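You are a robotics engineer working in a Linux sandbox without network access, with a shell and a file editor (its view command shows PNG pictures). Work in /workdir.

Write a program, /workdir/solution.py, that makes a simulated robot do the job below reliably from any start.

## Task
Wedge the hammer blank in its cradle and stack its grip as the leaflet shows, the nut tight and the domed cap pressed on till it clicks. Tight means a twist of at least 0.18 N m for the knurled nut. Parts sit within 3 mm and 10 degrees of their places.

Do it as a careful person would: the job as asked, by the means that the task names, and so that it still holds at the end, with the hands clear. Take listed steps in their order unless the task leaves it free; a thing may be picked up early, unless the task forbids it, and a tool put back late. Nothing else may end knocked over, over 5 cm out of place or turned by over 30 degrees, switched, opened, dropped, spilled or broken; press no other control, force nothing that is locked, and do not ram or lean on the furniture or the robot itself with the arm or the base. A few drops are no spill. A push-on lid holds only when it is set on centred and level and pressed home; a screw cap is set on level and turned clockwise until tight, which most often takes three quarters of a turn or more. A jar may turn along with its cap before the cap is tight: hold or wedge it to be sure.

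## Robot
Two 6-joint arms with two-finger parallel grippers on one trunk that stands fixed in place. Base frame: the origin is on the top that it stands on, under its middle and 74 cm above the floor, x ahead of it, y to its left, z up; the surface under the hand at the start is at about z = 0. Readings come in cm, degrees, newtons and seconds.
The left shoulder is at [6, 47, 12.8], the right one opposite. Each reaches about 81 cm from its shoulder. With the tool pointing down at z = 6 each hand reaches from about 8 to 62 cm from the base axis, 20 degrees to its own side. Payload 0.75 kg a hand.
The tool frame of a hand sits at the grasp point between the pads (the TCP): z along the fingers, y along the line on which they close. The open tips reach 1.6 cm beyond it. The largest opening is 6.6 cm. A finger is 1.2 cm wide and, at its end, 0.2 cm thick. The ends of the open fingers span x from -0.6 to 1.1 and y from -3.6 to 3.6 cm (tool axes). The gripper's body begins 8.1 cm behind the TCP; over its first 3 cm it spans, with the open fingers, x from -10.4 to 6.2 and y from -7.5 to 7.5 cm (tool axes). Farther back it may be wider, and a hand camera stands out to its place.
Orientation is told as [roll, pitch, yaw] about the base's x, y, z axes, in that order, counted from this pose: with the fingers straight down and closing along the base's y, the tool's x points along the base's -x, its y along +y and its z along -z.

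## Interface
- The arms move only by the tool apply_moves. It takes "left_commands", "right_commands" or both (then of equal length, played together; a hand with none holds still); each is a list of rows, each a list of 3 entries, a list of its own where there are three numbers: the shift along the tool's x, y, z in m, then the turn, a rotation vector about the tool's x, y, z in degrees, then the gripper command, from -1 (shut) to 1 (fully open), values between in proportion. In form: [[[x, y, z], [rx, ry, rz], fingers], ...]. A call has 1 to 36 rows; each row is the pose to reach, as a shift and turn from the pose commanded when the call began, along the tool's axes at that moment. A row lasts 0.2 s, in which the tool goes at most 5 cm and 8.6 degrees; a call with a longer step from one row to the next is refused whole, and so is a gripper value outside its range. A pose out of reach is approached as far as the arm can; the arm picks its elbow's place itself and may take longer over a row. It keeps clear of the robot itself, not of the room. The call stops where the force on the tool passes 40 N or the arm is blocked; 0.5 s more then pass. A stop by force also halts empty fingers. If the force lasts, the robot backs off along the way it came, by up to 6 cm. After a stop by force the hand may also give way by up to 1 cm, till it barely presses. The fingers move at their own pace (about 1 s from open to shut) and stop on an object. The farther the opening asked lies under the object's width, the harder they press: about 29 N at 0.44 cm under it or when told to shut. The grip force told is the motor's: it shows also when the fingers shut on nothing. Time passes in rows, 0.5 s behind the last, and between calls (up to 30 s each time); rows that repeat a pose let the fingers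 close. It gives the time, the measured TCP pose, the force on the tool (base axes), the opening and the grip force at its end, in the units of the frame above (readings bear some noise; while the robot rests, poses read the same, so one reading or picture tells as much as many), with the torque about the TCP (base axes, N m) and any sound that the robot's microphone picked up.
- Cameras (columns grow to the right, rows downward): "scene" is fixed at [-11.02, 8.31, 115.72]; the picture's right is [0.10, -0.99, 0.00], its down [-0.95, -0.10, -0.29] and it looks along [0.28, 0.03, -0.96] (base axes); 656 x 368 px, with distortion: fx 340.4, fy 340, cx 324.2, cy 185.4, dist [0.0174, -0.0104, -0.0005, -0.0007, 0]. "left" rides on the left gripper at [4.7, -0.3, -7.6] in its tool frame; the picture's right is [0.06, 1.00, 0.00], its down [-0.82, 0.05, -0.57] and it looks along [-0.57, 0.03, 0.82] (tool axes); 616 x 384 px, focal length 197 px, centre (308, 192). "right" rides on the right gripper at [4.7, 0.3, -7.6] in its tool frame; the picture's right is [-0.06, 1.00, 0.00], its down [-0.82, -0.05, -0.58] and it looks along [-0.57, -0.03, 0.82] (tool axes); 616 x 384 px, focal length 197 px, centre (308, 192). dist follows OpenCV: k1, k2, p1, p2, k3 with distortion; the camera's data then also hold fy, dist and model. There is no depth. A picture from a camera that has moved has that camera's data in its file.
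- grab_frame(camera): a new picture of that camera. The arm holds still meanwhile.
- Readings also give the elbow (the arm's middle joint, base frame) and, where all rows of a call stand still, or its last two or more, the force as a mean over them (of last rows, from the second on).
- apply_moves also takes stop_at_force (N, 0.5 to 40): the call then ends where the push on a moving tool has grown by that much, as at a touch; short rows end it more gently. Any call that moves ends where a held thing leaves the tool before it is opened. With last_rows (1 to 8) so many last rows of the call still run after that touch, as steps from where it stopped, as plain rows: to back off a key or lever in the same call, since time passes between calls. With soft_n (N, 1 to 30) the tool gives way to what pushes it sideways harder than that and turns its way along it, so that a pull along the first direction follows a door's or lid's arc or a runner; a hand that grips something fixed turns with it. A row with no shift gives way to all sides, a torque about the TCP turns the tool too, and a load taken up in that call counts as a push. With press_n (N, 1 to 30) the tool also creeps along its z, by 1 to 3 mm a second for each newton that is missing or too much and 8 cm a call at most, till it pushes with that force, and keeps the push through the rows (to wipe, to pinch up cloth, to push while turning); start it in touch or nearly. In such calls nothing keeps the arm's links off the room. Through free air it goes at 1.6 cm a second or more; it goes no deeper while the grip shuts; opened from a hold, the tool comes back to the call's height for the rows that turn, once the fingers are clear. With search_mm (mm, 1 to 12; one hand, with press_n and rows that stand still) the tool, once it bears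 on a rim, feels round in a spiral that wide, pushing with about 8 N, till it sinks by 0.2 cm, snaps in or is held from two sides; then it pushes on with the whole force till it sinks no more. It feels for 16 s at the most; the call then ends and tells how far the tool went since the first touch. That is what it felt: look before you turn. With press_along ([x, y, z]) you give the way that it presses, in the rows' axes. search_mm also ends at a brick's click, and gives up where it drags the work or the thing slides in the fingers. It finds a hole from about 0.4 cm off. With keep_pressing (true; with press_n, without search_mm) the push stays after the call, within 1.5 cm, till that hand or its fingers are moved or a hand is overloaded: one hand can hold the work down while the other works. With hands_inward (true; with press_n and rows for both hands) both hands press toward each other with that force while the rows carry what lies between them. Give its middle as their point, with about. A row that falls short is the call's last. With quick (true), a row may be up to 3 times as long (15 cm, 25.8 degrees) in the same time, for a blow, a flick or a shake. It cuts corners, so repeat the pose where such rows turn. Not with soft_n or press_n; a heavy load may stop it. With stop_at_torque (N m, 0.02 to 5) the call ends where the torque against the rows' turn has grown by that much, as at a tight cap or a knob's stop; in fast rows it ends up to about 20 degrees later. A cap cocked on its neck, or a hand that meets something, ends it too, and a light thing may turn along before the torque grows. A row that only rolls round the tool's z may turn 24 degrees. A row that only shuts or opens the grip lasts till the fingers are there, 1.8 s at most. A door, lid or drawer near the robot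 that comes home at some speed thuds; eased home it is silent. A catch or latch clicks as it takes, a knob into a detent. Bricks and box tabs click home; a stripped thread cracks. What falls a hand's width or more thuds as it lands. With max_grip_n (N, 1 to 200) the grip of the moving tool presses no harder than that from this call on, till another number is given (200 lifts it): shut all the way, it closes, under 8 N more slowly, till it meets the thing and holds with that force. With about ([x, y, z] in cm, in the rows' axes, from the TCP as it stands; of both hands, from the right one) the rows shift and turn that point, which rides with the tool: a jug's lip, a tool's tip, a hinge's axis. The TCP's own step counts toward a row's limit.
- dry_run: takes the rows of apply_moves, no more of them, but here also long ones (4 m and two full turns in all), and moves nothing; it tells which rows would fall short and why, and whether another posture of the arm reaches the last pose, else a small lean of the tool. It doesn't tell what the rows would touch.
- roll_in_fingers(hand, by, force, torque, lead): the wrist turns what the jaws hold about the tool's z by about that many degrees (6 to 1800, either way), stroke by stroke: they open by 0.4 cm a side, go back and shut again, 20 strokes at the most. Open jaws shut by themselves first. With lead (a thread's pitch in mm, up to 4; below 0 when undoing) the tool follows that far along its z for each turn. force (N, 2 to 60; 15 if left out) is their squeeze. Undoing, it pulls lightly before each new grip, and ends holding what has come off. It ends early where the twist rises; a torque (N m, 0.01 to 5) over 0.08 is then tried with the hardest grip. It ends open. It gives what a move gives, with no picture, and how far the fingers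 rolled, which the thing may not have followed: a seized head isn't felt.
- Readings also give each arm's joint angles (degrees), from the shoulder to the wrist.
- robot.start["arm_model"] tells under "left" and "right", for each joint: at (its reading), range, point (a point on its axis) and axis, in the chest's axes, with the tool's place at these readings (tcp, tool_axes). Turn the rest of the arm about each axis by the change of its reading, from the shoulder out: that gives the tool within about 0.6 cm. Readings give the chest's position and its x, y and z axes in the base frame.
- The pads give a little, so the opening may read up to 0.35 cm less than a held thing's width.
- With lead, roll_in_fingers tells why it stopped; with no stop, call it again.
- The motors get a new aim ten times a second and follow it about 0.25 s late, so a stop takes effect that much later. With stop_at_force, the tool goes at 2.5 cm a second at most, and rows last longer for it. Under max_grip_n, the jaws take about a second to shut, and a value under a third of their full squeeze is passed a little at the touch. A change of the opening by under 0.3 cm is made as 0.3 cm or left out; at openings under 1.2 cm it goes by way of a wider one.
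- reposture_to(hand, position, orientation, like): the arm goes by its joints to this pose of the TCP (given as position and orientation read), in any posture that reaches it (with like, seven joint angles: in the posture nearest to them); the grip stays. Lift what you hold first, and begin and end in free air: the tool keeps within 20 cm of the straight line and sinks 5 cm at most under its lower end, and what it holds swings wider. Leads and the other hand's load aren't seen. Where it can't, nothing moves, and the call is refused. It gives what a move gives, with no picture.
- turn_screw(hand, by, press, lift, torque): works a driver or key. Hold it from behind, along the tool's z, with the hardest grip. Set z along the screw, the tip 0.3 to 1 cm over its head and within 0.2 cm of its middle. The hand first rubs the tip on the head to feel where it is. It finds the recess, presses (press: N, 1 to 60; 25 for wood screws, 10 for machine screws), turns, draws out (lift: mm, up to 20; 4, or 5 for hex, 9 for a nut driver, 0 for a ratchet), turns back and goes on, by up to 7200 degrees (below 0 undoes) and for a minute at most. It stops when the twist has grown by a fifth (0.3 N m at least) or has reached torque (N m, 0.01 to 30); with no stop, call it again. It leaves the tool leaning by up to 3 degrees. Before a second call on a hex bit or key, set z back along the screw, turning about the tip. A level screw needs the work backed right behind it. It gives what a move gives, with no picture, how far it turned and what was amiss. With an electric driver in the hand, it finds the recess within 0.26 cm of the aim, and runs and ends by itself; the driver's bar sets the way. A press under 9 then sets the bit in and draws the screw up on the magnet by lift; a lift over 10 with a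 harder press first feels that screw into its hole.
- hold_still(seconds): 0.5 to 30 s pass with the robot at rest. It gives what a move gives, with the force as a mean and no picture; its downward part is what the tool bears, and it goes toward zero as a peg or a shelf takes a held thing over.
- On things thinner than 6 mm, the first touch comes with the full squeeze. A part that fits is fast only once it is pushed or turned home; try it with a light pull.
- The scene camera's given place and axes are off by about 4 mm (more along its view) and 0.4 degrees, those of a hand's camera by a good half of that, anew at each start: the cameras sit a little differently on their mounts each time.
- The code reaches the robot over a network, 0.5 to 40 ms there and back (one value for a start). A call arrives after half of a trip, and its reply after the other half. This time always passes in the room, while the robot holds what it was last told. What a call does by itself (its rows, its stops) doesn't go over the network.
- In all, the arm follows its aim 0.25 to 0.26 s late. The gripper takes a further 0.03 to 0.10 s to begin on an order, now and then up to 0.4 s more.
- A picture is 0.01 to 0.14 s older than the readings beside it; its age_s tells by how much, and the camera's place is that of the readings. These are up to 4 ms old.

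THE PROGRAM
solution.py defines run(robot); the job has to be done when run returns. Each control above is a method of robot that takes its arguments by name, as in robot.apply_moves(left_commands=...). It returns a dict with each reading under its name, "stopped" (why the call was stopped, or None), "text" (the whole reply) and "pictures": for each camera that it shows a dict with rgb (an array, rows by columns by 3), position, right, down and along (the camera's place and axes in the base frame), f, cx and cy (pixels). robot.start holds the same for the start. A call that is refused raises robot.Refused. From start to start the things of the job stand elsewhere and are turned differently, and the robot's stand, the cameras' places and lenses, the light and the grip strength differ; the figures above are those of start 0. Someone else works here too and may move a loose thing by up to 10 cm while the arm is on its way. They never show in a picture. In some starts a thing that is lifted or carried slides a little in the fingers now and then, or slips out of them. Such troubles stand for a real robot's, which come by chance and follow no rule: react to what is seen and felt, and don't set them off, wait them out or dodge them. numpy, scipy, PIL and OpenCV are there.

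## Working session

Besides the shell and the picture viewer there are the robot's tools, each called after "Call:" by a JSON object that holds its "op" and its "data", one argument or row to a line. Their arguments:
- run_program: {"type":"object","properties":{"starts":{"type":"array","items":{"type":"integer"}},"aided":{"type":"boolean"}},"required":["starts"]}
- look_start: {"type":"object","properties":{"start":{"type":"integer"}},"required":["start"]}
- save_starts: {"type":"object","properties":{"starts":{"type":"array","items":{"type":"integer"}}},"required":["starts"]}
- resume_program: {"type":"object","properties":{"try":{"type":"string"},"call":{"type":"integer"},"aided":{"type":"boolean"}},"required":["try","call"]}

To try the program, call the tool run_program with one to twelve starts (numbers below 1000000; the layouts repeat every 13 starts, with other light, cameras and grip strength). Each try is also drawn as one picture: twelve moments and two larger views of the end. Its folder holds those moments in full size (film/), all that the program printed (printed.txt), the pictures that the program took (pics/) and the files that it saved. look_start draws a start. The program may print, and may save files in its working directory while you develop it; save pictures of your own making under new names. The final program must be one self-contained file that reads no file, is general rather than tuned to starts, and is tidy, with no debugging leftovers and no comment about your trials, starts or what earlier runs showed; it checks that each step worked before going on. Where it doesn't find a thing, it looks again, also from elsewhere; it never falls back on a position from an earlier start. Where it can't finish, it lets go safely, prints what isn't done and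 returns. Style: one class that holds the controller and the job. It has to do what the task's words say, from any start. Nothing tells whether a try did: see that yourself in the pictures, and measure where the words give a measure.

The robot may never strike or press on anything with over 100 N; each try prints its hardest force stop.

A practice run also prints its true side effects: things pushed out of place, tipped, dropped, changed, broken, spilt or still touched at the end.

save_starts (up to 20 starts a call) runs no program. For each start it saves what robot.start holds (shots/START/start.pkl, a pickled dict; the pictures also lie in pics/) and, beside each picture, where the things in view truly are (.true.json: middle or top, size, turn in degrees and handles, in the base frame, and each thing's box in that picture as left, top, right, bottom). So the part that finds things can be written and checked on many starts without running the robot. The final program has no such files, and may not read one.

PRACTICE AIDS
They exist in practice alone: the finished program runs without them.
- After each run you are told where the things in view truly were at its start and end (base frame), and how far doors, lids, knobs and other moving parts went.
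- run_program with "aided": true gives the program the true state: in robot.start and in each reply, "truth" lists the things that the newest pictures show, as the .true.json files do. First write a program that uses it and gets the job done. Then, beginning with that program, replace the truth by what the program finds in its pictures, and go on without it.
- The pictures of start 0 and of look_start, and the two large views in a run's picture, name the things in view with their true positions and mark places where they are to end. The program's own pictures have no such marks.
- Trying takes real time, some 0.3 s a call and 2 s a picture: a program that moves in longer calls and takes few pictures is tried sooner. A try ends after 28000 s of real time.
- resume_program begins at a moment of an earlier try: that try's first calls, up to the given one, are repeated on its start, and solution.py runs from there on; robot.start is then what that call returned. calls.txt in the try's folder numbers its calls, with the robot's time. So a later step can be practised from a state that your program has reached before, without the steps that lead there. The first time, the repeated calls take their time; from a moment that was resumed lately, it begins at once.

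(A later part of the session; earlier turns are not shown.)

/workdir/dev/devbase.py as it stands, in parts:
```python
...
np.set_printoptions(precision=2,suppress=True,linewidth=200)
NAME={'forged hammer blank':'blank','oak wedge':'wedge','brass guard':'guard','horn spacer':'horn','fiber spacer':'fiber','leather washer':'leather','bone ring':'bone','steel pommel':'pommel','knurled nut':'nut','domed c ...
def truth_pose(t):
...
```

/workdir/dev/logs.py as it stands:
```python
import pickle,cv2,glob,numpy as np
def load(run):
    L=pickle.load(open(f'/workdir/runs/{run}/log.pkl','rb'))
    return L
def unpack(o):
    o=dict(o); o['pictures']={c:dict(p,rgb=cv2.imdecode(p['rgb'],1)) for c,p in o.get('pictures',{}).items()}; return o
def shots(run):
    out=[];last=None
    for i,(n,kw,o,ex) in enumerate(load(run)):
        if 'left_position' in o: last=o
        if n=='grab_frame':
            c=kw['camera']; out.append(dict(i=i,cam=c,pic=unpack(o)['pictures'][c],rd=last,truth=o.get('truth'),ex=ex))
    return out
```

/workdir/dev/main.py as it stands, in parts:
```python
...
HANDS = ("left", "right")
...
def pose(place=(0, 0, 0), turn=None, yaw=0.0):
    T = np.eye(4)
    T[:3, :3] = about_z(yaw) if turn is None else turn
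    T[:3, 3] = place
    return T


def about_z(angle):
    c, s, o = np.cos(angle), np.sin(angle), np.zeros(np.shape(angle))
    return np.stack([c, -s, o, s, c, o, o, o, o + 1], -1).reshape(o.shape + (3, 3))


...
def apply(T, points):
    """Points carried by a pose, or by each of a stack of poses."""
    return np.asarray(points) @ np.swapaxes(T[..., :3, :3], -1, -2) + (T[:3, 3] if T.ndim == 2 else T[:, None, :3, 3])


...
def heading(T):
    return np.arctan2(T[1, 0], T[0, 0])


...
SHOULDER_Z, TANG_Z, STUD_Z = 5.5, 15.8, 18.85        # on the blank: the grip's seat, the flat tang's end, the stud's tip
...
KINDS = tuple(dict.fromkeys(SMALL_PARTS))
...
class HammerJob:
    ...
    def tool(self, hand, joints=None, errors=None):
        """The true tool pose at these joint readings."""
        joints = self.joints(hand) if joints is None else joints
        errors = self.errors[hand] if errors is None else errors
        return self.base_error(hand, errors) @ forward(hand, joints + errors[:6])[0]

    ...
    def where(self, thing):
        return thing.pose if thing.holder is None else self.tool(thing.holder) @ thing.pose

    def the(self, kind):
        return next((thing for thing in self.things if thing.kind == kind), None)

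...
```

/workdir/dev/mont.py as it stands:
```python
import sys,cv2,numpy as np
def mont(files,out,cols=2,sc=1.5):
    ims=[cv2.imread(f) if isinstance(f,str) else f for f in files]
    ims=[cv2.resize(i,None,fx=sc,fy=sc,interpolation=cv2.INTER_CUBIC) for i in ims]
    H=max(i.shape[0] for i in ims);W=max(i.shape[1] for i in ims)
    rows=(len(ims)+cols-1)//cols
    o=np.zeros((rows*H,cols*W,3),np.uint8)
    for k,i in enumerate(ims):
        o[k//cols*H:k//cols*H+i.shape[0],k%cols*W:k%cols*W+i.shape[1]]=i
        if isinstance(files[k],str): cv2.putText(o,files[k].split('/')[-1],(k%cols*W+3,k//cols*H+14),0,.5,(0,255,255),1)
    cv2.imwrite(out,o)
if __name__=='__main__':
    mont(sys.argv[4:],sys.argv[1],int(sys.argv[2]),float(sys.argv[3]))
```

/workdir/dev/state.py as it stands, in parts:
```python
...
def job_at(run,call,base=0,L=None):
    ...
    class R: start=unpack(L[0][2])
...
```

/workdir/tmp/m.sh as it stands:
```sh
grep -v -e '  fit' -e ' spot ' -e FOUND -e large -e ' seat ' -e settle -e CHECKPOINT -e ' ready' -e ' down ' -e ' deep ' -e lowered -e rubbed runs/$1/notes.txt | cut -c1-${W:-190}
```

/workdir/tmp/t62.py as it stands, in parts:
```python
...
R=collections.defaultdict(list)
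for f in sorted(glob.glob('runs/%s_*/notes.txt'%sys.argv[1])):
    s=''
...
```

```bash
cd /workdir && for s in 80 84 85; do echo == $s; grep -n -B42 "SETBACK the nut does not" runs/042_start$s/notes.txt | grep -v -e '  fit' -e settle | cut -c1-150 | tail -22; done; cat tmp/n.sh
```

```text
== 80
688-442 748s ready [-0.04 -0.03  0.29]
689-443 750s down [-0.04 -0.03 -0.44]
690-444 751s deep [-0.01 -0.15 -0.45]
697-448 755s ready [-0.03 -0.08  0.43]
698-449 757s down [ 0.05  0.11 -0.43]
699-450 759s deep [ 0.05 -0.03 -0.45]
707-455 764s ready [-0.04 -0.    0.34]
708-456 766s down [-0.01 -0.06 -0.4 ]
709-457 768s deep [-0.02 -0.11 -0.45]
717-462 772s ready [ 0.07 -0.01  0.42]
718-463 775s down [-0.17 -0.03 -0.31]
719-464 780s rubbed [-0.02 -0.05 -0.39]
720-465 782s deep [-0.01 -0.03 -0.4 ]
727-469 786s ready [0.03 0.03 0.24]
728-470 788s down [-0.02 -0.07 -0.4 ]
729-471 790s deep [-0.01 -0.1  -0.41]
730:471 790s SETBACK the nut does not go onto the blank
== 84
1054-672 1245s ready [-0.08 -0.03  0.36]
1055-673 1247s down [-0.01  0.11 -0.46]
1056-674 1248s deep [-0.01  0.09 -0.46]
1063-678 1252s ready [-0.07  0.02  0.27]
1064-679 1254s down [-0.16  0.02 -0.46]
1065-680 1256s deep [-0.04 -0.13 -0.48]
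1073-685 1261s ready [-0.13  0.02  0.31]
1074-686 1263s down [-0.07  0.01 -0.48]
1075-687 1265s deep [-0.08  0.02 -0.48]
1081-690 1267s ready [0.03 0.06 0.34]
1082-691 1269s down [-0.01  0.03 -0.51]
1083-692 1271s deep [-0.02  0.04 -0.5 ]
1088-694 1272s ready [ 0.07 -0.01  0.28]
1089-695 1275s down [-0.11 -0.08 -0.52]
1090-696 1276s deep [-0.18 -0.04 -0.51]
1091:696 1276s SETBACK the nut does not go onto the blank
== 85
610-392 660s down [-0.18  0.07 -0.35]
611-393 662s deep [-0.07  0.08 -0.41]
617-396 665s ready [0.03 0.   0.24]
618-397 667s down [-0.1   0.16 -0.41]
619-398 669s deep [-0.15  0.21 -0.41]
626-402 673s ready [ 0.08 -0.05  0.12]
627-403 675s down [-0.18  0.1  -0.42]
628-404 677s deep [-0.17  0.11 -0.41]
633-406 678s ready [-0.02 -0.06  0.24]
634-407 680s down [-0.12  0.31 -0.45]
635-408 682s deep [-0.21  0.22 -0.43]
641-411 684s ready [-0.05  0.06  0.4 ]
642-412 687s down [-0.09  0.   -0.45]
643-413 688s deep [-0.06  0.04 -0.44]
649-416 691s ready [ 0.   -0.03  0.15]
650-417 693s down [-0.06 -0.08 -0.46]
651-418 695s deep [-0.05 -0.07 -0.46]
652:418 695s SETBACK the nut does not go onto the blank
# n.sh run from to : filtered notes
awk -v a=$2 -v b=$3 '$1>=a && $1<=b' runs/$1/notes.txt | grep -v -e '  fit' -e ' spot ' -e FOUND -e large -e ' seat ' ${4:--e settle} | cut -c1-${W:-170}
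```

```bash
cd /workdir && W=160 sh tmp/m.sh 042_start87 | grep -v -e recognise -e width -e stroke | head -70
```

```text
31 73s trip blank left berth 0.10
45 98s blank in [ 0.04 -0.08  2.76  1.28  2.35  0.38]
51 109s blank in [ 0.2   0.08  1.87  1.49  2.39 -0.32]
55 115s confirm blank True [-0.07  0.06  0.  ] [([18.1, 8.1, 10.2], -90.0, [8.5, 2.6, 18.8])]
58 121s trip wedge right berth 1.28
68 143s SETBACK the right arm has no clear way
108 253s trip wedge right berth 1.54
119 282s SETBACK the right arm has no clear way
160 399s trip wedge right berth 1.59
171 422s SETBACK the right arm has no clear way
211 530s trip wedge right berth 1.96
221 554s SETBACK the right arm has no clear way
261 664s trip wedge left berth 1.86
274 713s SETBACK the left arm has no clear way
279 747s SLID wedge 0.41 0.83 [-0.01 -0.06 -0.56] [-1.21  0.08  0.46]
317 845s trip wedge left berth 1.13
341 894s confirm wedge True [ 0.02 -0.06  0.02] [([20.1, 7.9, 3.1], -90.0, [3.6, 1.6, 4.6])]
344 903s trip guard right berth 2.29
365 936s confirm guard True [-0.19 -0.02  0.1 ] [([18.1, 8.1, 6.7], 90.0, [4.0, 3.0, 0.8])]
368 942s trip horn left berth 0.61
390 979s confirm horn True [ 0.03 -0.02  0.08] [([18.0, 8.0, 7.6], -90.0, [3.2, 2.6, 1.0]), ([0.1, -9.1, 0.5], -51.0, [3.2, 2.6, 1.0])]
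393 985s trip fiber right berth 0.88
416 1021s confirm fiber True [ 0.02 -0.01  0.06] [([18.1, 8.0, 8.5], -94.0, [3.2, 2.6, 0.8]), ([18.0, 46.9, 0.4], -96.0, [3.2, 2.6, 0.8])]
419 1028s trip leather left berth 0.71
442 1064s confirm leather True [ 0.06 -0.01  0.09] [([23.0, 40.6, 0.6], -121.0, [3.4, 2.7, 1.1]), ([18.1, 8.0, 9.5], -90.0, [3.4, 2.7, 1.1]), ([3.3, -22.3, 0.6]
444 1065s trip leather left berth 0.63
465 1097s confirm leather True [ 0.06 -0.03  0.06] [([23.0, 40.6, 0.6], -121.0, [3.4, 2.7, 1.1]), ([18.0, 8.0, 9.5], -90.0, [3.4, 2.7, 1.1]), ([3.3, -22.3, 0.6]
467 1101s trip bone left bench 1.18
469 1106s SETBACK the bone is not where it was
501 1184s trip bone left berth 2.15
522 1221s confirm bone True [-0.01  0.01  0.07] [([18.1, 8.0, 11.7], 90.0, [3.6, 2.9, 1.2])]
528 1222s trip leather left berth 1.73
549 1259s confirm leather True [-0.03 -0.04  0.03] [([18.0, 8.0, 12.8], 90.0, [3.4, 2.7, 1.1]), ([18.0, 8.0, 9.4], -90.0, [3.4, 2.7, 1.1]), ([3.3, -22.3, 0.6], 
553 1265s trip leather right berth 2.24
576 1301s confirm leather True [ 0.09 -0.03 -0.01] [([18.1, 8.0, 12.8], 90.0, [3.4, 2.7, 1.1]), ([18.1, 8.0, 9.4], -89.0, [3.4, 2.7, 1.1]), ([18.1, 8.0, 13.9], 
579 1309s trip fiber left bench 1.93
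596 1333s trip fiber left berth 0.70
607 1351s HEARD thud
607 1351s STOP stopped in row 8 (left hand): the held thing left the tool; the commanded pose is now the measured one
607 1351s SETBACK the left arm was stopped in row 8 (left hand): the held thing left the tool; the commanded pose is now the measured one
639 1429s trip fiber left bench 0.89
658 1473s trip fiber left berth 0.91
682 1508s confirm fiber True [0.03 0.   0.01] [([18.1, 8.0, 8.5], -92.0, [3.2, 2.6, 0.8]), ([18.1, 8.0, 14.9], 90.0, [3.2, 2.6, 0.8])]
685 1514s trip horn right berth 1.06
706 1552s confirm horn True [ 0.    0.02 -0.01] [([18.0, 8.0, 7.6], -89.0, [3.2, 2.6, 1.0]), ([18.1, 8.0, 15.8], -90.0, [3.2, 2.6, 1.0])]
709 1559s trip pommel left berth 0.61
732 1592s confirm pommel True [-0.02 -0.   -0.04] [([18.1, 8.0, 16.7], -89.0, [4.0, 3.2, 1.0])]
734 1595s trip nut left berth 0.85
784 1688s SLID nut 0.65 0.76 [-0.01 -0.01 -0.02] [-0.41 -1.08  0.12]
799 1724s STOP stopped in row 13 (left hand): the torque grew by the amount asked; the commanded pose is now the measured one
804 1733s twist 0.23 0 19.26 [([18.0, 8.0, 17.9], -132.0, [2.7, 2.7, 1.2])]
809 1740s twist 0.23 0 19.51 [([18.0, 8.0, 17.9], -159.0, [2.7, 2.7, 1.2])]
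817 1751s twist 0.23 0 19.25 [([18.0, 8.0, 17.9], -159.0, [2.7, 2.7, 1.2])]
825 1763s twist 0.23 0 19.94 [([18.0, 8.0, 17.9], -159.0, [2.7, 2.7, 1.2])]
830 1771s twist 0.21 0 19.29 [([18.0, 8.0, 17.8], -165.0, [2.7, 2.7, 1.2])]
835 1776s STOP stopped in row 4 (left hand): the torque grew by the amount asked; the commanded pose is now the measured one
835 1776s twist 0.21 1 -5.60 [([18.0, 8.0, 17.8], -165.0, [2.7, 2.7, 1.2])]
840 1782s STOP stopped in row 4 (left hand): the torque grew by the amount asked; the commanded pose is now the measured one
840 1782s twist 0.20 2 -3.92 [([18.0, 8.0, 17.8], -167.0, [2.7, 2.7, 1.2])]
843 1785s confirm nut True [-0.05 -0.04 -0.14] [([18.0, 8.0, 17.8], -167.0, [2.7, 2.7, 1.2])]
846 1792s trip cap right berth 1.32
865 1820s HEARD snap
869 1824s confirm cap True [-0.02 -0.01  0.22] [([18.0, 8.0, 19.5], -71.0, [1.6, 1.6, 1.6])]
872 1832s END []
```

```bash
cd /workdir && sh tmp/n.sh 042_start80 405 475 "-e xxx" | cut -c1-170 | head -70; awk '$1>=415 && $1<=475' runs/042_start80/notes.txt | grep '  fit' | grep -e nut -e blank | cut -c1-150
```

```text
405 690s trip nut left berth 0.85
407 699s recognise nut 7.52 [ 0.25  4.03 -1.39 -1.06  0.65 -1.56 -1.92  7.51 -2.56]
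408 702s settle [-0.02 -0.21 -0.08] 0.57 [-0.09 -0.13  0.41  0.26  0.15  0.12]
409 703s settle [0.11 0.16 0.04] 0.48 [-0.09 -0.05  0.   -0.02 -0.43 -0.04]
410 704s settle [-0.29  0.08  0.05] 0.45 [ 0.28 -0.17  0.22  0.07 -0.32 -0.08]
412 706s settle [ 0.01  0.05 -0.09] 0.36 [-0.05 -0.1   0.37  0.12 -0.54  0.13]
413 707s settle [ 0.08 -0.02  0.22] 0.16 [-0.04 -0.02 -0.38 -0.11  0.52 -0.01]
414 708s settle [-0.01 -0.25 -0.22] 0.53 [-0.   -0.04  0.52 -0.02  0.05 -0.1 ]
415 709s width nut 2.54 2.64
421 718s settle [-0.11 -0.   -0.25] 0.57 [-0.01  0.03  0.43  0.3  -0.35  0.56]
422 719s settle [0.1  0.01 0.06] 0.20 [-0.05 -0.06 -0.02 -0.15 -0.02  0.01]
423 720s settle [0.01 0.09 0.02] 0.26 [ 0.01  0.01 -0.06 -0.07 -0.18 -0.11]
424 721s settle [ 0.06 -0.08  0.02] 0.28 [-0.06  0.08 -0.15 -0.01  0.35 -0.08]
424 721s ready [ 0.06 -0.08  0.28]
425 723s down [ 0.07  0.08 -0.32]
426 728s rubbed [ 0.02  0.2  -0.17]
428 730s settle [ 0.01  0.19 -0.57] 0.69 [-0.2   0.76 -0.09  0.36 -0.17 -0.37]
429 731s settle [ 0.12  0.04 -0.11] 0.33 [-0.17  0.14 -0.02  0.02 -0.04  0.16]
430 732s settle [-0.02 -0.09 -0.06] 0.45 [ 0.01  0.1  -0.05  0.04  0.29 -0.26]
431 734s settle [ 0.05 -0.04 -0.04] 0.29 [ 0.03  0.07 -0.02 -0.17  0.16  0.12]
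431 734s ready [ 0.05 -0.04  0.34]
432 736s down [ 0.03  0.19 -0.38]
433 737s deep [ 0.03  0.01 -0.44]
435 739s settle [-0.09  0.15  0.  ] 0.95 [ 0.5  -0.01  0.06 -0.84 -0.42  0.53]
436 740s settle [-0.06  0.11 -0.02] 0.24 [ 0.03  0.07 -0.06  0.07 -0.23  0.08]
437 741s settle [ 0.17 -0.03  0.  ] 0.21 [-0.26  0.05 -0.08  0.1   0.17 -0.31]
438 742s settle [ 0.09  0.01 -0.02] 0.20 [-0.16  0.09 -0.11  0.1   0.09 -0.01]
438 742s ready [0.09 0.01 0.32]
439 744s down [-0.   -0.11 -0.43]
440 746s deep [ 0.   -0.13 -0.44]
442 748s settle [-0.04 -0.03  0.01] 0.39 [ 0.19  0.05 -0.07 -0.28  0.17  0.38]
442 748s ready [-0.04 -0.03  0.29]
443 750s down [-0.04 -0.03 -0.44]
444 751s deep [-0.01 -0.15 -0.45]
446 753s settle [-0.1   0.02 -0.13] 0.61 [ 0.4   0.07  0.2  -0.59 -0.16  0.27]
447 754s settle [0.09 0.01 0.08] 0.33 [-0.11 -0.04 -0.09 -0.01  0.04  0.2 ]
448 755s settle [-0.03 -0.08 -0.13] 0.29 [ 0.03  0.04  0.18  0.03  0.06 -0.01]
448 755s ready [-0.03 -0.08  0.43]
449 757s down [ 0.05  0.11 -0.43]
450 759s deep [ 0.05 -0.03 -0.45]
452 760s settle [ 0.04  0.09 -0.04] 0.46 [ 0.12 -0.04  0.18 -0.37 -0.37  0.2 ]
453 762s settle [ 0.03 -0.08  0.02] 0.23 [ 0.02 -0.01 -0.01 -0.11  0.23  0.02]
454 763s settle [ 0.03  0.16 -0.02] 0.42 [-0.01 -0.02  0.07 -0.09 -0.46 -0.  ]
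455 764s settle [-0.04 -0.   -0.04] 0.11 [ 0.01  0.07 -0.03  0.08  0.05  0.04]
455 764s ready [-0.04 -0.    0.34]
456 766s down [-0.01 -0.06 -0.4 ]
457 768s deep [-0.02 -0.11 -0.45]
459 769s settle [-0.03 -0.15 -0.18] 1.72 [ 0.78  0.26  0.11 -1.55  0.45  0.71]
460 770s settle [0.11 0.01 0.08] 0.29 [-0.09 -0.15  0.08 -0.09 -0.13  0.09]
461 771s settle [-0.01  0.04  0.26] 0.37 [-0.03 -0.15 -0.28  0.07  0.07 -0.18]
462 772s settle [ 0.07 -0.01 -0.12] 0.18 [-0.01  0.01  0.23 -0.14 -0.15  0.01]
462 772s ready [ 0.07 -0.01  0.42]
463 775s down [-0.17 -0.03 -0.31]
464 780s rubbed [-0.02 -0.05 -0.39]
465 782s deep [-0.01 -0.03 -0.4 ]
467 783s settle [-0.05  0.2  -0.14] 0.38 [ 0.12  0.44 -0.4  -0.18 -0.02  0.43]
468 784s settle [ 0.03 -0.1  -0.17] 0.52 [-0.    0.06  0.25 -0.04  0.07 -0.32]
469 786s settle [0.03 0.03 0.06] 0.27 [-0.03 -0.06 -0.04 -0.02 -0.05  0.19]
469 786s ready [0.03 0.03 0.24]
470 788s down [-0.02 -0.07 -0.4 ]
471 790s deep [-0.01 -0.1  -0.41]
471 790s SETBACK the nut does not go onto the blank
417 712s   fit nut 0.86 88 6 [ 0.16 -0.   -0.21] [-1.32 -5.5  -0.2 ]
419 716s   fit nut 0.84 88 1 [ 0.04  0.01 -0.12] [ 0.21 -0.34  0.58]
419 716s   fit blank 0.78 131 1 [ 0.02 -0.02  0.03] [ 0.09 -0.15  0.05]
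421 718s   fit nut 0.83 88 0 [ 0.02  0.01 -0.05] [-0.07  0.    0.06]
421 718s   fit blank 0.70 158 2 [-0.01 -0.03  0.01] [ 0.15 -0.15 -0.24]
428 730s   fit nut 0.81 88 0 [-0.01 -0.01  0.01] [-0.09  0.22 -0.  ]
428 730s   fit blank 0.67 164 1 [-0.03  0.03  0.01] [ 0.01  0.13 -0.06]
435 739s   fit nut 0.86 88 0 [ 0.02 -0.01  0.01] [-0.22 -0.88  0.2 ]
435 739s   fit blank 0.64 163 0 [0.02 0.   0.02] [ 0.01 -0.07 -0.13]
442 748s   fit nut 0.85 89 0 [ 0. -0. -0.] [-0.1  -0.2   0.16]
442 748s   fit blank 0.69 158 0 [-0.03  0.01  0.02] [ 0.01 -0.   -0.05]
446 753s   fit nut 0.84 88 0 [-0.01  0.    0.07] [ 0.01 -0.86  0.1 ]
446 753s   fit blank 0.65 154 1 [0.03 0.01 0.02] [0.09 0.01 0.14]
452 760s   fit nut 0.83 89 0 [-0.01 -0.    0.05] [ 0.25 -0.4  -0.01]
452 760s   fit blank 0.70 150 1 [ 0.   -0.01  0.01] [ 0.1  -0.04 -0.06]
459 769s   fit nut 0.85 88 2 [-0.01  0.    0.11] [-0.18 -1.54  0.24]
459 769s   fit blank 0.70 148 1 [-0.   -0.02  0.03] [-0.09 -0.   -0.05]
467 783s   fit nut 0.84 88 0 [-0.   -0.    0.02] [-0.04 -0.32  0.22]
467 783s   fit blank 0.70 141 0 [0.   0.01 0.01] [-0.02  0.04 -0.12]
474 792s   fit nut 0.81 87 0 [-0.01 -0.01  0.02] [-0.11 -0.11  0.06]
```

```bash
cd /workdir && cat dev/pics.py; cat dev/state.py
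```

```text
# usage: pics.py run cols scale crop(x0,x1,y0,y1|all) calls...   overlays the job's belief right after the picture
import sys;sys.path.insert(0,'/workdir/dev')
from viz import *
run,cols,sc,crop=sys.argv[1],int(sys.argv[2]),float(sys.argv[3]),sys.argv[4]
L=load(run); out=[]
import os,re
base=int(os.environ.get('BASE',0))
want=[]
for a in sys.argv[5:]:
    if '-' in a: p,q=map(int,a.split('-')); want+=[i for i in range(p,q+1) if i-base<len(L) and L[i-base][0]=='grab_frame']
    else: want.append(int(a))
for c in want:
    i=c-base; n,kw,o,ex=L[i]; h=kw['camera']; rd=next(L[k][2] for k in range(i,-1,-1) if 'left_position' in L[k][2])
    ex=L[min(i+1,len(L)-1)][3]
    j=HammerJob.__new__(HammerJob); j.reply=rd; j.errors=ex['errors']; j.mount=ex['mount']; j.covariance=np.zeros((36,36)); j.last_look={h:np.zeros(6)}
    j.things=[SimpleNamespace(kind=k,pose=T,holder=hd,built=b,placed=b,model=blank(ex.get('stack',())) if k=='blank' else SHAPES[k]) for k,T,hd,b in ex['things']] if not os.environ.get('RAW') else []
    class R:
        @staticmethod
        def grab_frame(camera): return unpack(o)
    j.robot=R; im=overlay(j,HammerJob.look(j,h),sc)
    if crop!='all': x0,x1,y0,y1=[int(float(v)*sc) for v in crop.split(',')]; im=im[y0:y1,x0:x1].copy()
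    cv2.putText(im,str(c),(3,16),0,.6,(0,255,0),2); out.append(im)
mont(out,'/workdir/tmp/a.png',cols,1)
import sys;sys.path.insert(0,'/workdir/dev')
from viz import *
def job_at(run,call,base=0,L=None):
    L=L or load(run); i=call-base; ex=L[min(i+1,len(L)-1)][3]; rd=next(L[k][2] for k in range(i,-1,-1) if 'left_position' in L[k][2])
    class R: start=unpack(L[0][2])
    j=HammerJob.__new__(HammerJob); j.reply=rd; j.errors=ex['errors']; j.mount=ex['mount']; j.covariance=np.eye(36+6*len(ex['things']))*1e-6; j.last_look={h:np.zeros(6) for h in HANDS}
    j.random=np.random.default_rng(0); j.things=[]; j.stack=ex.get('stack',()); j.tried=[]; j.jaws={h:0 for h in HANDS}; j.lead=ex['lead']; j.command=ex['command']; j.todo=list(('blank',)+SMALL_PARTS)
    for n,(k,T,hd,b) in enumerate(ex['things']):
        t=Thing(k,T,36+6*n); t.holder,t.placed=hd,b; j.things.append(t)
        if k=='blank': t.model=blank(j.stack)
    return j
```

```bash
cd /workdir && python dev/pics.py 042_start80 2 3.2 220,400,130,330 419 442 467 && cp tmp/a.png tmp/b.png && sh tmp/n.sh 042_start80 471 560 | grep -v stroke | cut -c1-150 | head -40; python - <<'EOF'
import sys;sys.path.insert(0,'/workdir/dev')
from viz import *
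L=load('042_start80')
for i in (417,419,421,428,435,442,446,452,459,467,474):
    o=L[i][2]; ex=L[i+1][3]
    t=[t for t in o['truth'] if 'nut' in t['name'] or 'blank' in t['name']]
    T=[T for k,T,h,b in ex['things'] if k=='nut'][0]
    print(i,[(a['centre'],a['size']) for a in t], T[:3,3].round(2), T[:3,2].round(3))
EOF
```

```text
471 790s deep [-0.01 -0.1  -0.41]
471 790s SETBACK the nut does not go onto the blank
509 861s CHECKPOINT 13nut
511 875s trip nut left berth 0.81
513 878s recognise nut 6.66 [-1.47  3.93 -1.13 -1.79  0.36 -2.02 -2.2   6.45 -2.6 ]
519 886s width nut 2.59 2.64
528 898s ready [-0.06 -0.04  0.61]
529 900s down [-0.02 -0.13 -0.39]
530 902s deep [-0.02 -0.22 -0.38]
535 907s ready [ 0.03 -0.01  0.22]
536 909s down [-0.06 -0.23 -0.38]
537 911s deep [-0.04 -0.23 -0.38]
540 913s ready [ 0.05 -0.07  0.36]
541 915s down [-0.18 -0.17 -0.38]
542 917s deep [-0.15 -0.16 -0.38]
544 919s ready [ 0.03 -0.02  0.47]
545 921s down [-0.13 -0.14 -0.41]
546 923s deep [-0.13 -0.18 -0.4 ]
548 924s ready [-0.05  0.06  0.33]
549 926s down [-0.1  -0.13 -0.4 ]
550 928s deep [-0.07 -0.17 -0.47]
554 932s ready [ 0.01 -0.04  0.29]
555 934s down [-0.06  0.   -0.39]
556 936s deep [-0.07 -0.05 -0.4 ]
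559 939s ready [-0.08  0.01  0.34]
560 941s down [ 0.2  -0.17 -0.53]
417 [([18.0, 3.0, 10.2], [8.5, 2.6, 18.8]), ([11.6, -8.9, 3.2], [2.7, 2.7, 1.2])] [-0.13  0.    2.1 ] [ 0.1   0.02 -0.99]
419 [([18.0, 3.0, 10.2], [8.5, 2.6, 18.8]), ([19.9, 3.2, 22.4], [2.7, 2.7, 1.2])] [-0.16  0.01  2.17] [ 0.1   0.01 -0.99]
421 [([18.0, 3.0, 10.2], [8.5, 2.6, 18.8]), ([17.7, 3.0, 21.2], [2.7, 2.7, 1.2])] [-0.17  0.01  2.2 ] [ 0.1   0.01 -0.99]
428 [([18.0, 3.0, 10.2], [8.5, 2.6, 18.8]), ([17.8, 3.2, 21.5], [2.7, 2.7, 1.2])] [-0.17  0.01  2.19] [ 0.1   0.01 -0.99]
435 [([18.0, 3.0, 10.2], [8.5, 2.6, 18.8]), ([17.7, 3.1, 21.0], [2.7, 2.7, 1.2])] [-0.18  0.    2.18] [ 0.11  0.02 -0.99]
442 [([18.0, 3.0, 10.2], [8.5, 2.6, 18.8]), ([17.8, 3.0, 21.0], [2.7, 2.7, 1.2])] [-0.19 -0.    2.18] [ 0.12  0.02 -0.99]
446 [([18.0, 3.0, 10.2], [8.5, 2.6, 18.8]), ([17.7, 3.0, 21.1], [2.7, 2.7, 1.2])] [-0.19  0.    2.14] [ 0.13  0.02 -0.99]
452 [([18.0, 3.0, 10.2], [8.5, 2.6, 18.8]), ([17.8, 3.1, 21.0], [2.7, 2.7, 1.2])] [-0.18 -0.    2.11] [ 0.14  0.01 -0.99]
459 [([18.0, 3.0, 10.2], [8.5, 2.6, 18.8]), ([17.8, 2.9, 21.1], [2.7, 2.7, 1.2])] [-0.18  0.    2.04] [ 0.17  0.02 -0.99]
467 [([18.0, 3.0, 10.2], [8.5, 2.6, 18.8]), ([17.7, 3.2, 21.1], [2.7, 2.7, 1.2])] [-0.18  0.    2.03] [ 0.17  0.02 -0.98]
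474 [([18.0, 3.0, 10.2], [8.5, 2.6, 18.8]), ([17.8, 3.0, 25.3], [2.7, 2.7, 1.2])] [-0.17 -0.    2.02] [ 0.17  0.02 -0.98]
```

View /workdir/tmp/b.png

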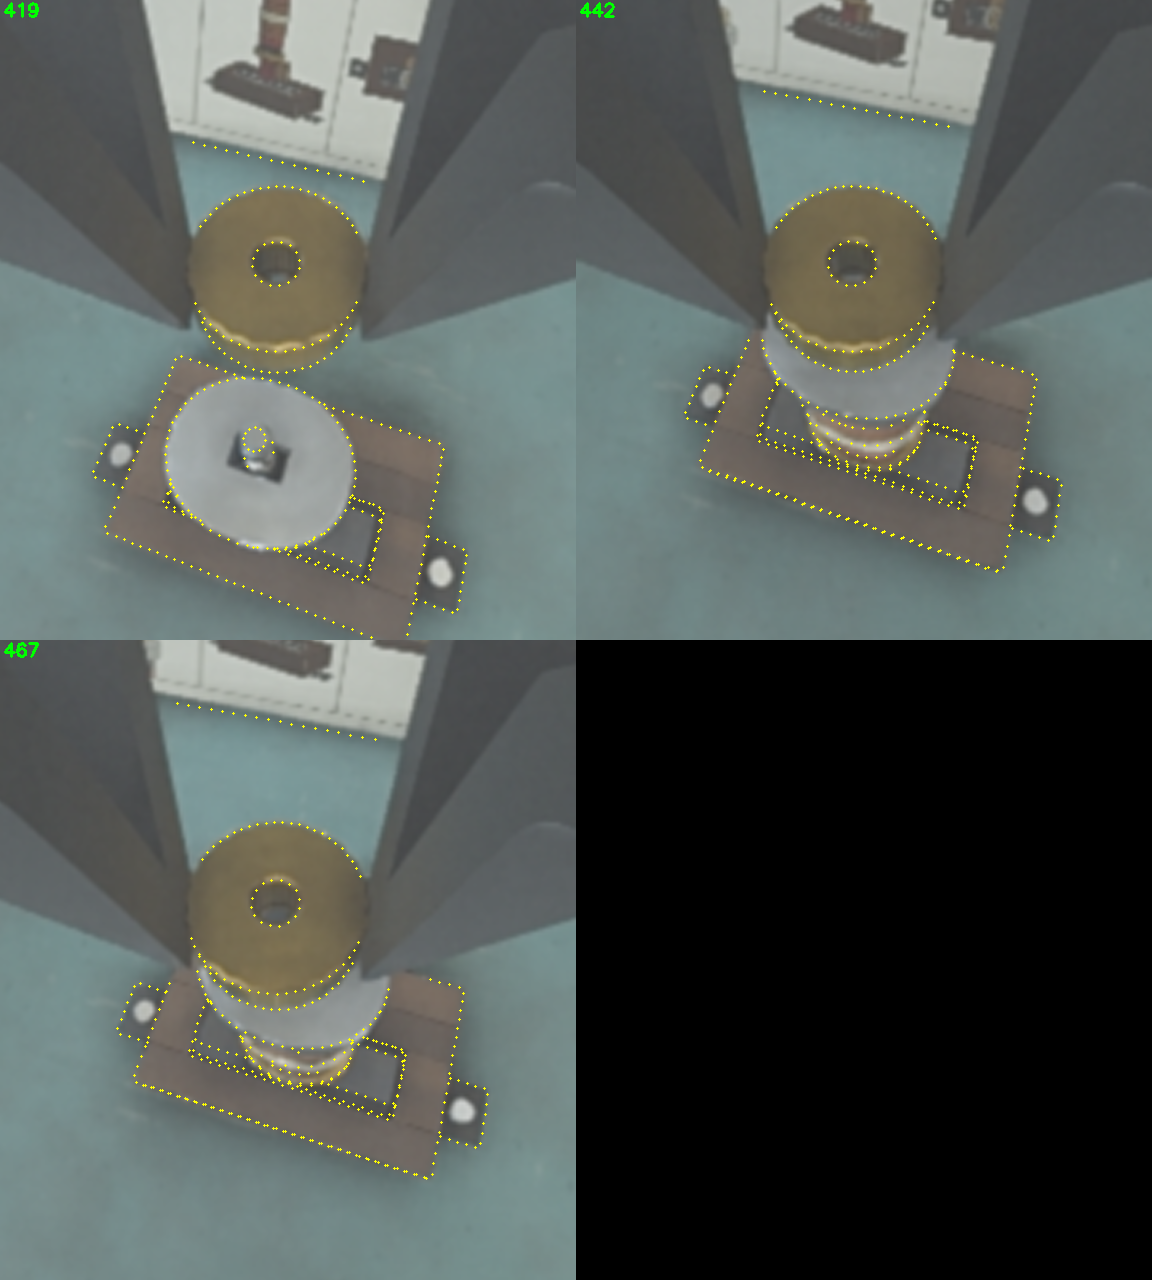

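```bash
cd /workdir && cat > tmp/t90.py <<'EOF'
import sys,glob;sys.path.insert(0,'/workdir/dev')
from state import *
from collections import defaultdict
NAME={'forged hammer blank':'blank','oak wedge':'wedge','brass guard':'guard','horn spacer':'horn','fiber spacer':'fiber','leather washer':'leather','bone ring':'bone','steel pommel':'pommel','knurled nut':'nut','domed cap':'cap'}
np.set_printoptions(precision=2,suppress=True,linewidth=200)
ALL=defaultdict(list)
for run in sorted(glob.glob('runs/%s_*'%sys.argv[1])):
    run=run[5:]; L=load(run); R=defaultdict(list)
    for i,(n,kw,o,ex) in enumerate(L[:-1]):
        if n!='grab_frame' or 'truth' not in o: continue
        th=L[i+1][3].get('things',[])
        held=[t for t in th if t[2]==kw['camera'] and t[0] in KINDS and t[0]!='wedge']
        if not held: continue
        j=job_at(run,i,L=L); t=j.held(kw['camera']); b=j.the('blank')
        W=j.where(t); c=apply(W,t.model.middle); tip=apply(b.pose,(0,0,STUD_Z))
        if np.linalg.norm(c-tip)>2.2: continue
        tb=[x for x in o['truth'] if NAME.get(x['name'])=='blank']; tt=[x for x in o['truth'] if NAME.get(x['name'])==t.kind and x['centre'][2]>19]
        if not tb or not tt: continue
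        ttip=np.array([*tb[0]['centre'][:2],19.65]); tc=np.array(tt[0]['centre'])
        A=about_z(heading(j.tool(kw['camera'])))
        e=((c-tip)-(tc-ttip))@A
        R[t.kind].append(np.r_[e,((c-tc)@A)[2],tip[2]-19.65,np.degrees(np.arcsin(W[:3,2]@A[:,0])),HANDS.index(kw['camera']),t.pose[:3,3]])
    print(run)
    for k,v in R.items():
        v=np.array(v); ALL[k].append(v[0]); 
        if k in sys.argv[2:]: print('  ',k,len(v),v[0],v.mean(0))
for k,v in ALL.items(): v=np.array(v); print(k,len(v),v.mean(0)[:5],v.std(0)[:5])
EOF
python tmp/t90.py 042 nut cap pommel
```

```text
042_start78
   pommel 1 [ 0.09 -0.02  0.02  0.09  0.07 -0.19  0.    0.32  0.03  1.68] [ 0.09 -0.02  0.02  0.09  0.07 -0.19  0.    0.32  0.03  1.68]
   nut 1 [-0.09 -0.08 -0.32 -0.24  0.09 -0.28  0.   -0.31 -0.02  1.99] [-0.09 -0.08 -0.32 -0.24  0.09 -0.28  0.   -0.31 -0.02  1.99]
   cap 1 [-0.01  0.01  0.1   0.13  0.03  0.48  1.    0.61  0.01  1.65] [-0.01  0.01  0.1   0.13  0.03  0.48  1.    0.61  0.01  1.65]
042_start79
   pommel 1 [ 0.12  0.01  0.01  0.09  0.08 -0.34  0.    0.55 -0.    1.7 ] [ 0.12  0.01  0.01  0.09  0.08 -0.34  0.    0.55 -0.    1.7 ]
   nut 2 [-0.16 -0.02 -0.43 -0.29  0.14 -0.6   1.   -0.36 -0.01  1.96] [-0.16 -0.03 -0.47 -0.33  0.15  0.03  1.   -0.36 -0.01  1.96]
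   cap 1 [-0.03 -0.06 -0.04  0.08  0.12  0.61  1.    0.66 -0.    1.75] [-0.03 -0.06 -0.04  0.08  0.12  0.61  1.    0.66 -0.    1.75]
042_start80
   pommel 1 [ 0.    0.07 -0.02  0.12  0.14 -0.05  0.    0.07 -0.02  1.61] [ 0.    0.07 -0.02  0.12  0.14 -0.05  0.    0.07 -0.02  1.61]
   nut 15 [-0.18  0.07 -0.4  -0.24  0.16 -0.04  0.   -0.17  0.01  2.2 ] [-0.16  0.06 -0.41 -0.2   0.21  0.67  0.   -0.08 -0.    2.  ]
   cap 2 [-0.14  0.13 -0.16  0.    0.16 -0.2   1.    0.22 -0.01  1.68] [-0.12  0.13 -0.18 -0.01  0.16  0.19  1.    0.22 -0.02  1.69]
042_start81
   pommel 1 [ 0.09  0.09 -0.03  0.09  0.12 -0.08  0.    0.62 -0.02  1.7 ] [ 0.09  0.09 -0.03  0.09  0.12 -0.08  0.    0.62 -0.02  1.7 ]
   nut 3 [-0.26  0.01 -0.3  -0.16  0.14 -0.63  1.   -0.12  0.    1.86] [-0.22  0.05 -0.31 -0.17  0.14  0.69  1.   -0.12  0.    1.82]
   cap 1 [ 0.03 -0.1   0.01  0.16  0.15  0.33  1.    0.23 -0.    1.58] [ 0.03 -0.1   0.01  0.16  0.15  0.33  1.    0.23 -0.    1.58]
042_start82
   pommel 1 [ 0.11 -0.01  0.06  0.1   0.04 -0.59  0.    0.46 -0.02  1.75] [ 0.11 -0.01  0.06  0.1   0.04 -0.59  0.    0.46 -0.02  1.75]
   nut 6 [-0.26 -0.03 -0.41 -0.33  0.09 -0.6   1.   -0.09  0.01  1.96] [-0.22 -0.04 -0.41 -0.3   0.11 -0.17  1.   -0.1   0.    1.97]
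   cap 1 [ 0.07  0.02  0.18  0.24  0.06 -0.25  1.    0.41  0.    1.6 ] [ 0.07  0.02  0.18  0.24  0.06 -0.25  1.    0.41  0.    1.6 ]
042_start83
   pommel 1 [-0.21  0.07 -0.02  0.06  0.08 -0.62  0.    0.16  0.    1.8 ] [-0.21  0.07 -0.02  0.06  0.08 -0.62  0.    0.16  0.    1.8 ]
   nut 4 [-0.28  0.09 -0.29 -0.16  0.13 -0.83  1.   -0.12 -0.01  1.94] [-0.24  0.01 -0.33 -0.2   0.13 -0.4   1.   -0.12 -0.01  1.94]
   cap 1 [-0.08 -0.09  0.11  0.24  0.12 -0.64  1.    0.32 -0.    1.52] [-0.08 -0.09  0.11  0.24  0.12 -0.64  1.    0.32 -0.    1.52]
042_start84
   pommel 2 [ 0.16 -0.01 -0.02  0.09  0.1  -0.85  0.    0.47  0.01  1.83] [ 0.13 -0.04 -0.04  0.04  0.08 -0.57  0.    0.63  0.01  1.83]
   nut 11 [-0.1  -0.03 -0.42 -0.34  0.09  0.16  1.    0.08 -0.03  1.88] [-0.16  0.01 -0.41 -0.29  0.13  0.11  1.    0.03 -0.03  1.94]
   cap 1 [-0.02  0.02 -0.1   0.07  0.17  0.58  1.    0.35 -0.01  1.69] [-0.02  0.02 -0.1   0.07  0.17  0.58  1.    0.35 -0.01  1.69]
042_start85
   pommel 1 [ 0.06  0.01  0.1   0.13  0.03 -1.72  0.    0.7   0.01  1.6 ] [ 0.06  0.01  0.1   0.13  0.03 -1.72  0.    0.7   0.01  1.6 ]
   nut 9 [-0.32  0.07 -0.39 -0.32  0.07  0.32  1.   -0.27 -0.03  1.99] [-0.35  0.05 -0.39 -0.3   0.1   0.17  1.   -0.27 -0.03  2.02]
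   cap 1 [-0.07 -0.05 -0.    0.14  0.14 -0.47  1.    0.38  0.    1.56] [-0.07 -0.05 -0.    0.14  0.14 -0.47  1.    0.38  0.    1.56]
042_start86
   pommel 1 [-0.09 -0.    0.08  0.18  0.1  -1.02  0.    0.28  0.    1.71] [-0.09 -0.    0.08  0.18  0.1  -1.02  0.    0.28  0.    1.71]
   nut 7 [-0.19  0.05 -0.51 -0.39  0.11  0.65  1.   -0.36  0.02  1.97] [-0.22  0.07 -0.53 -0.4   0.13  0.3   1.   -0.36  0.02  1.98]
   cap 1 [ 0.06  0.05  0.07  0.15  0.08 -0.36  1.    0.46  0.01  1.71] [ 0.06  0.05  0.07  0.15  0.08 -0.36  1.    0.46  0.01  1.71]
042_start87
   pommel 1 [ 0.05 -0.03 -0.07 -0.01  0.07  0.34  0.    0.49  0.    1.68] [ 0.05 -0.03 -0.07 -0.01  0.07  0.34  0.    0.49  0.    1.68]
   nut 1 [-0.04 -0.11 -0.25 -0.16  0.09  0.86  0.   -0.01  0.01  1.88] [-0.04 -0.11 -0.25 -0.16  0.09  0.86  0.   -0.01  0.01  1.88]
   cap 1 [-0.03  0.04 -0.13 -0.1   0.03 -0.04  1.    0.53 -0.01  1.92] [-0.03  0.04 -0.13 -0.1   0.03 -0.04  1.    0.53 -0.01  1.92]
guard 10 [0.06 0.03 0.17 0.17 0.01] [0.1  0.07 0.05 0.05 0.  ]
horn 10 [0.08 0.02 0.   0.04 0.03] [0.05 0.05 0.05 0.06 0.01]
fiber 10 [0.08 0.01 0.06 0.1  0.03] [0.08 0.04 0.07 0.08 0.02]
leather 10 [ 0.06  0.02 -0.02  0.03  0.04] [0.02 0.05 0.02 0.02 0.02]
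bone 10 [ 0.07 -0.01  0.04  0.11  0.08] [0.07 0.05 0.06 0.05 0.03]
pommel 10 [0.04 0.02 0.01 0.09 0.08] [0.11 0.04 0.05 0.05 0.03]
nut 10 [-0.19  0.   -0.37 -0.26  0.11] [0.09 0.07 0.08 0.08 0.03]
cap 10 [-0.02 -0.    0.    0.11  0.11] [0.06 0.07 0.11 0.1  0.05]
```

```bash
cd /workdir && cat > tmp/t91.py <<'EOF'
import sys,glob;sys.path.insert(0,'/workdir/dev')
from state import *
out=[]
for s in (78,79,81,83,85,86):
    run='042_start%d'%s; L=load(run)
    for i,(n,kw,o,ex) in enumerate(L[:-1]):
        if n=='grab_frame' and any(t[0]=='nut' and t[2] for t in L[i+1][3].get('things',[])):
            im=unpack(o)['pictures'][kw['camera']]['rgb'][170:265,260:355]
            im=cv2.resize(im,None,fx=4.5,fy=4.5,interpolation=cv2.INTER_CUBIC); im=np.clip((im-30.)*1.9,0,255).astype(np.uint8)
            out.append(im); break
mont(out,'/workdir/tmp/a.png',3,1)
EOF
python tmp/t91.py; cat dev/viz.py
```

```text
import sys; sys.path.insert(0,'/workdir/dev')
from main import *
from logs import *
from mont import mont
np.set_printoptions(precision=2,suppress=True,linewidth=200)
NAME={'forged hammer blank':'blank','oak wedge':'wedge','brass guard':'guard','horn spacer':'horn','fiber spacer':'fiber','leather washer':'leather','bone ring':'bone','steel pommel':'pommel','knurled nut':'nut','domed cap':'cap','leaflet':'leaflet','grip chart':'chart'}
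def overlay(job,view,sc=2,fing=False,gamma=.7):
    im=cv2.resize((255*(view.image[:,:,::-1]/255.)**gamma).astype(np.uint8),None,fx=sc,fy=sc,interpolation=cv2.INTER_CUBIC)
    for t in job.things:
        if t.holder not in (None,view.hand): continue
        seen=job.seen_pose(view,t); P,_=job.visible_edges(view,t,seen)
        for u in (project(view.lens,apply(seen,P))+.5)*sc-.5: cv2.circle(im,(int(round(u[0])),int(round(u[1]))),1 if sc>2.5 else 0,(0,255,255),-1)
    if fing:
        for p in view.fingers:
            o=cv2.convexHull((project(view.lens,apply(inverse(job.camera_on_tool(view.hand)),p.corners))*sc).astype(np.int32)); cv2.polylines(im,[o],True,(0,0,255),1)
    return im[::-1,::-1].copy()
class Replay:
    def __init__(s,run): s.start=unpack(load(run)[0][2]); s.shots=shots(run)
    def grab_frame(s,camera): return {'pictures':{camera:s.now['pic']}}
    def view(s,job,d):
        s.now=d; job.reply=d['rd']; return job.look(d['cam'])
```

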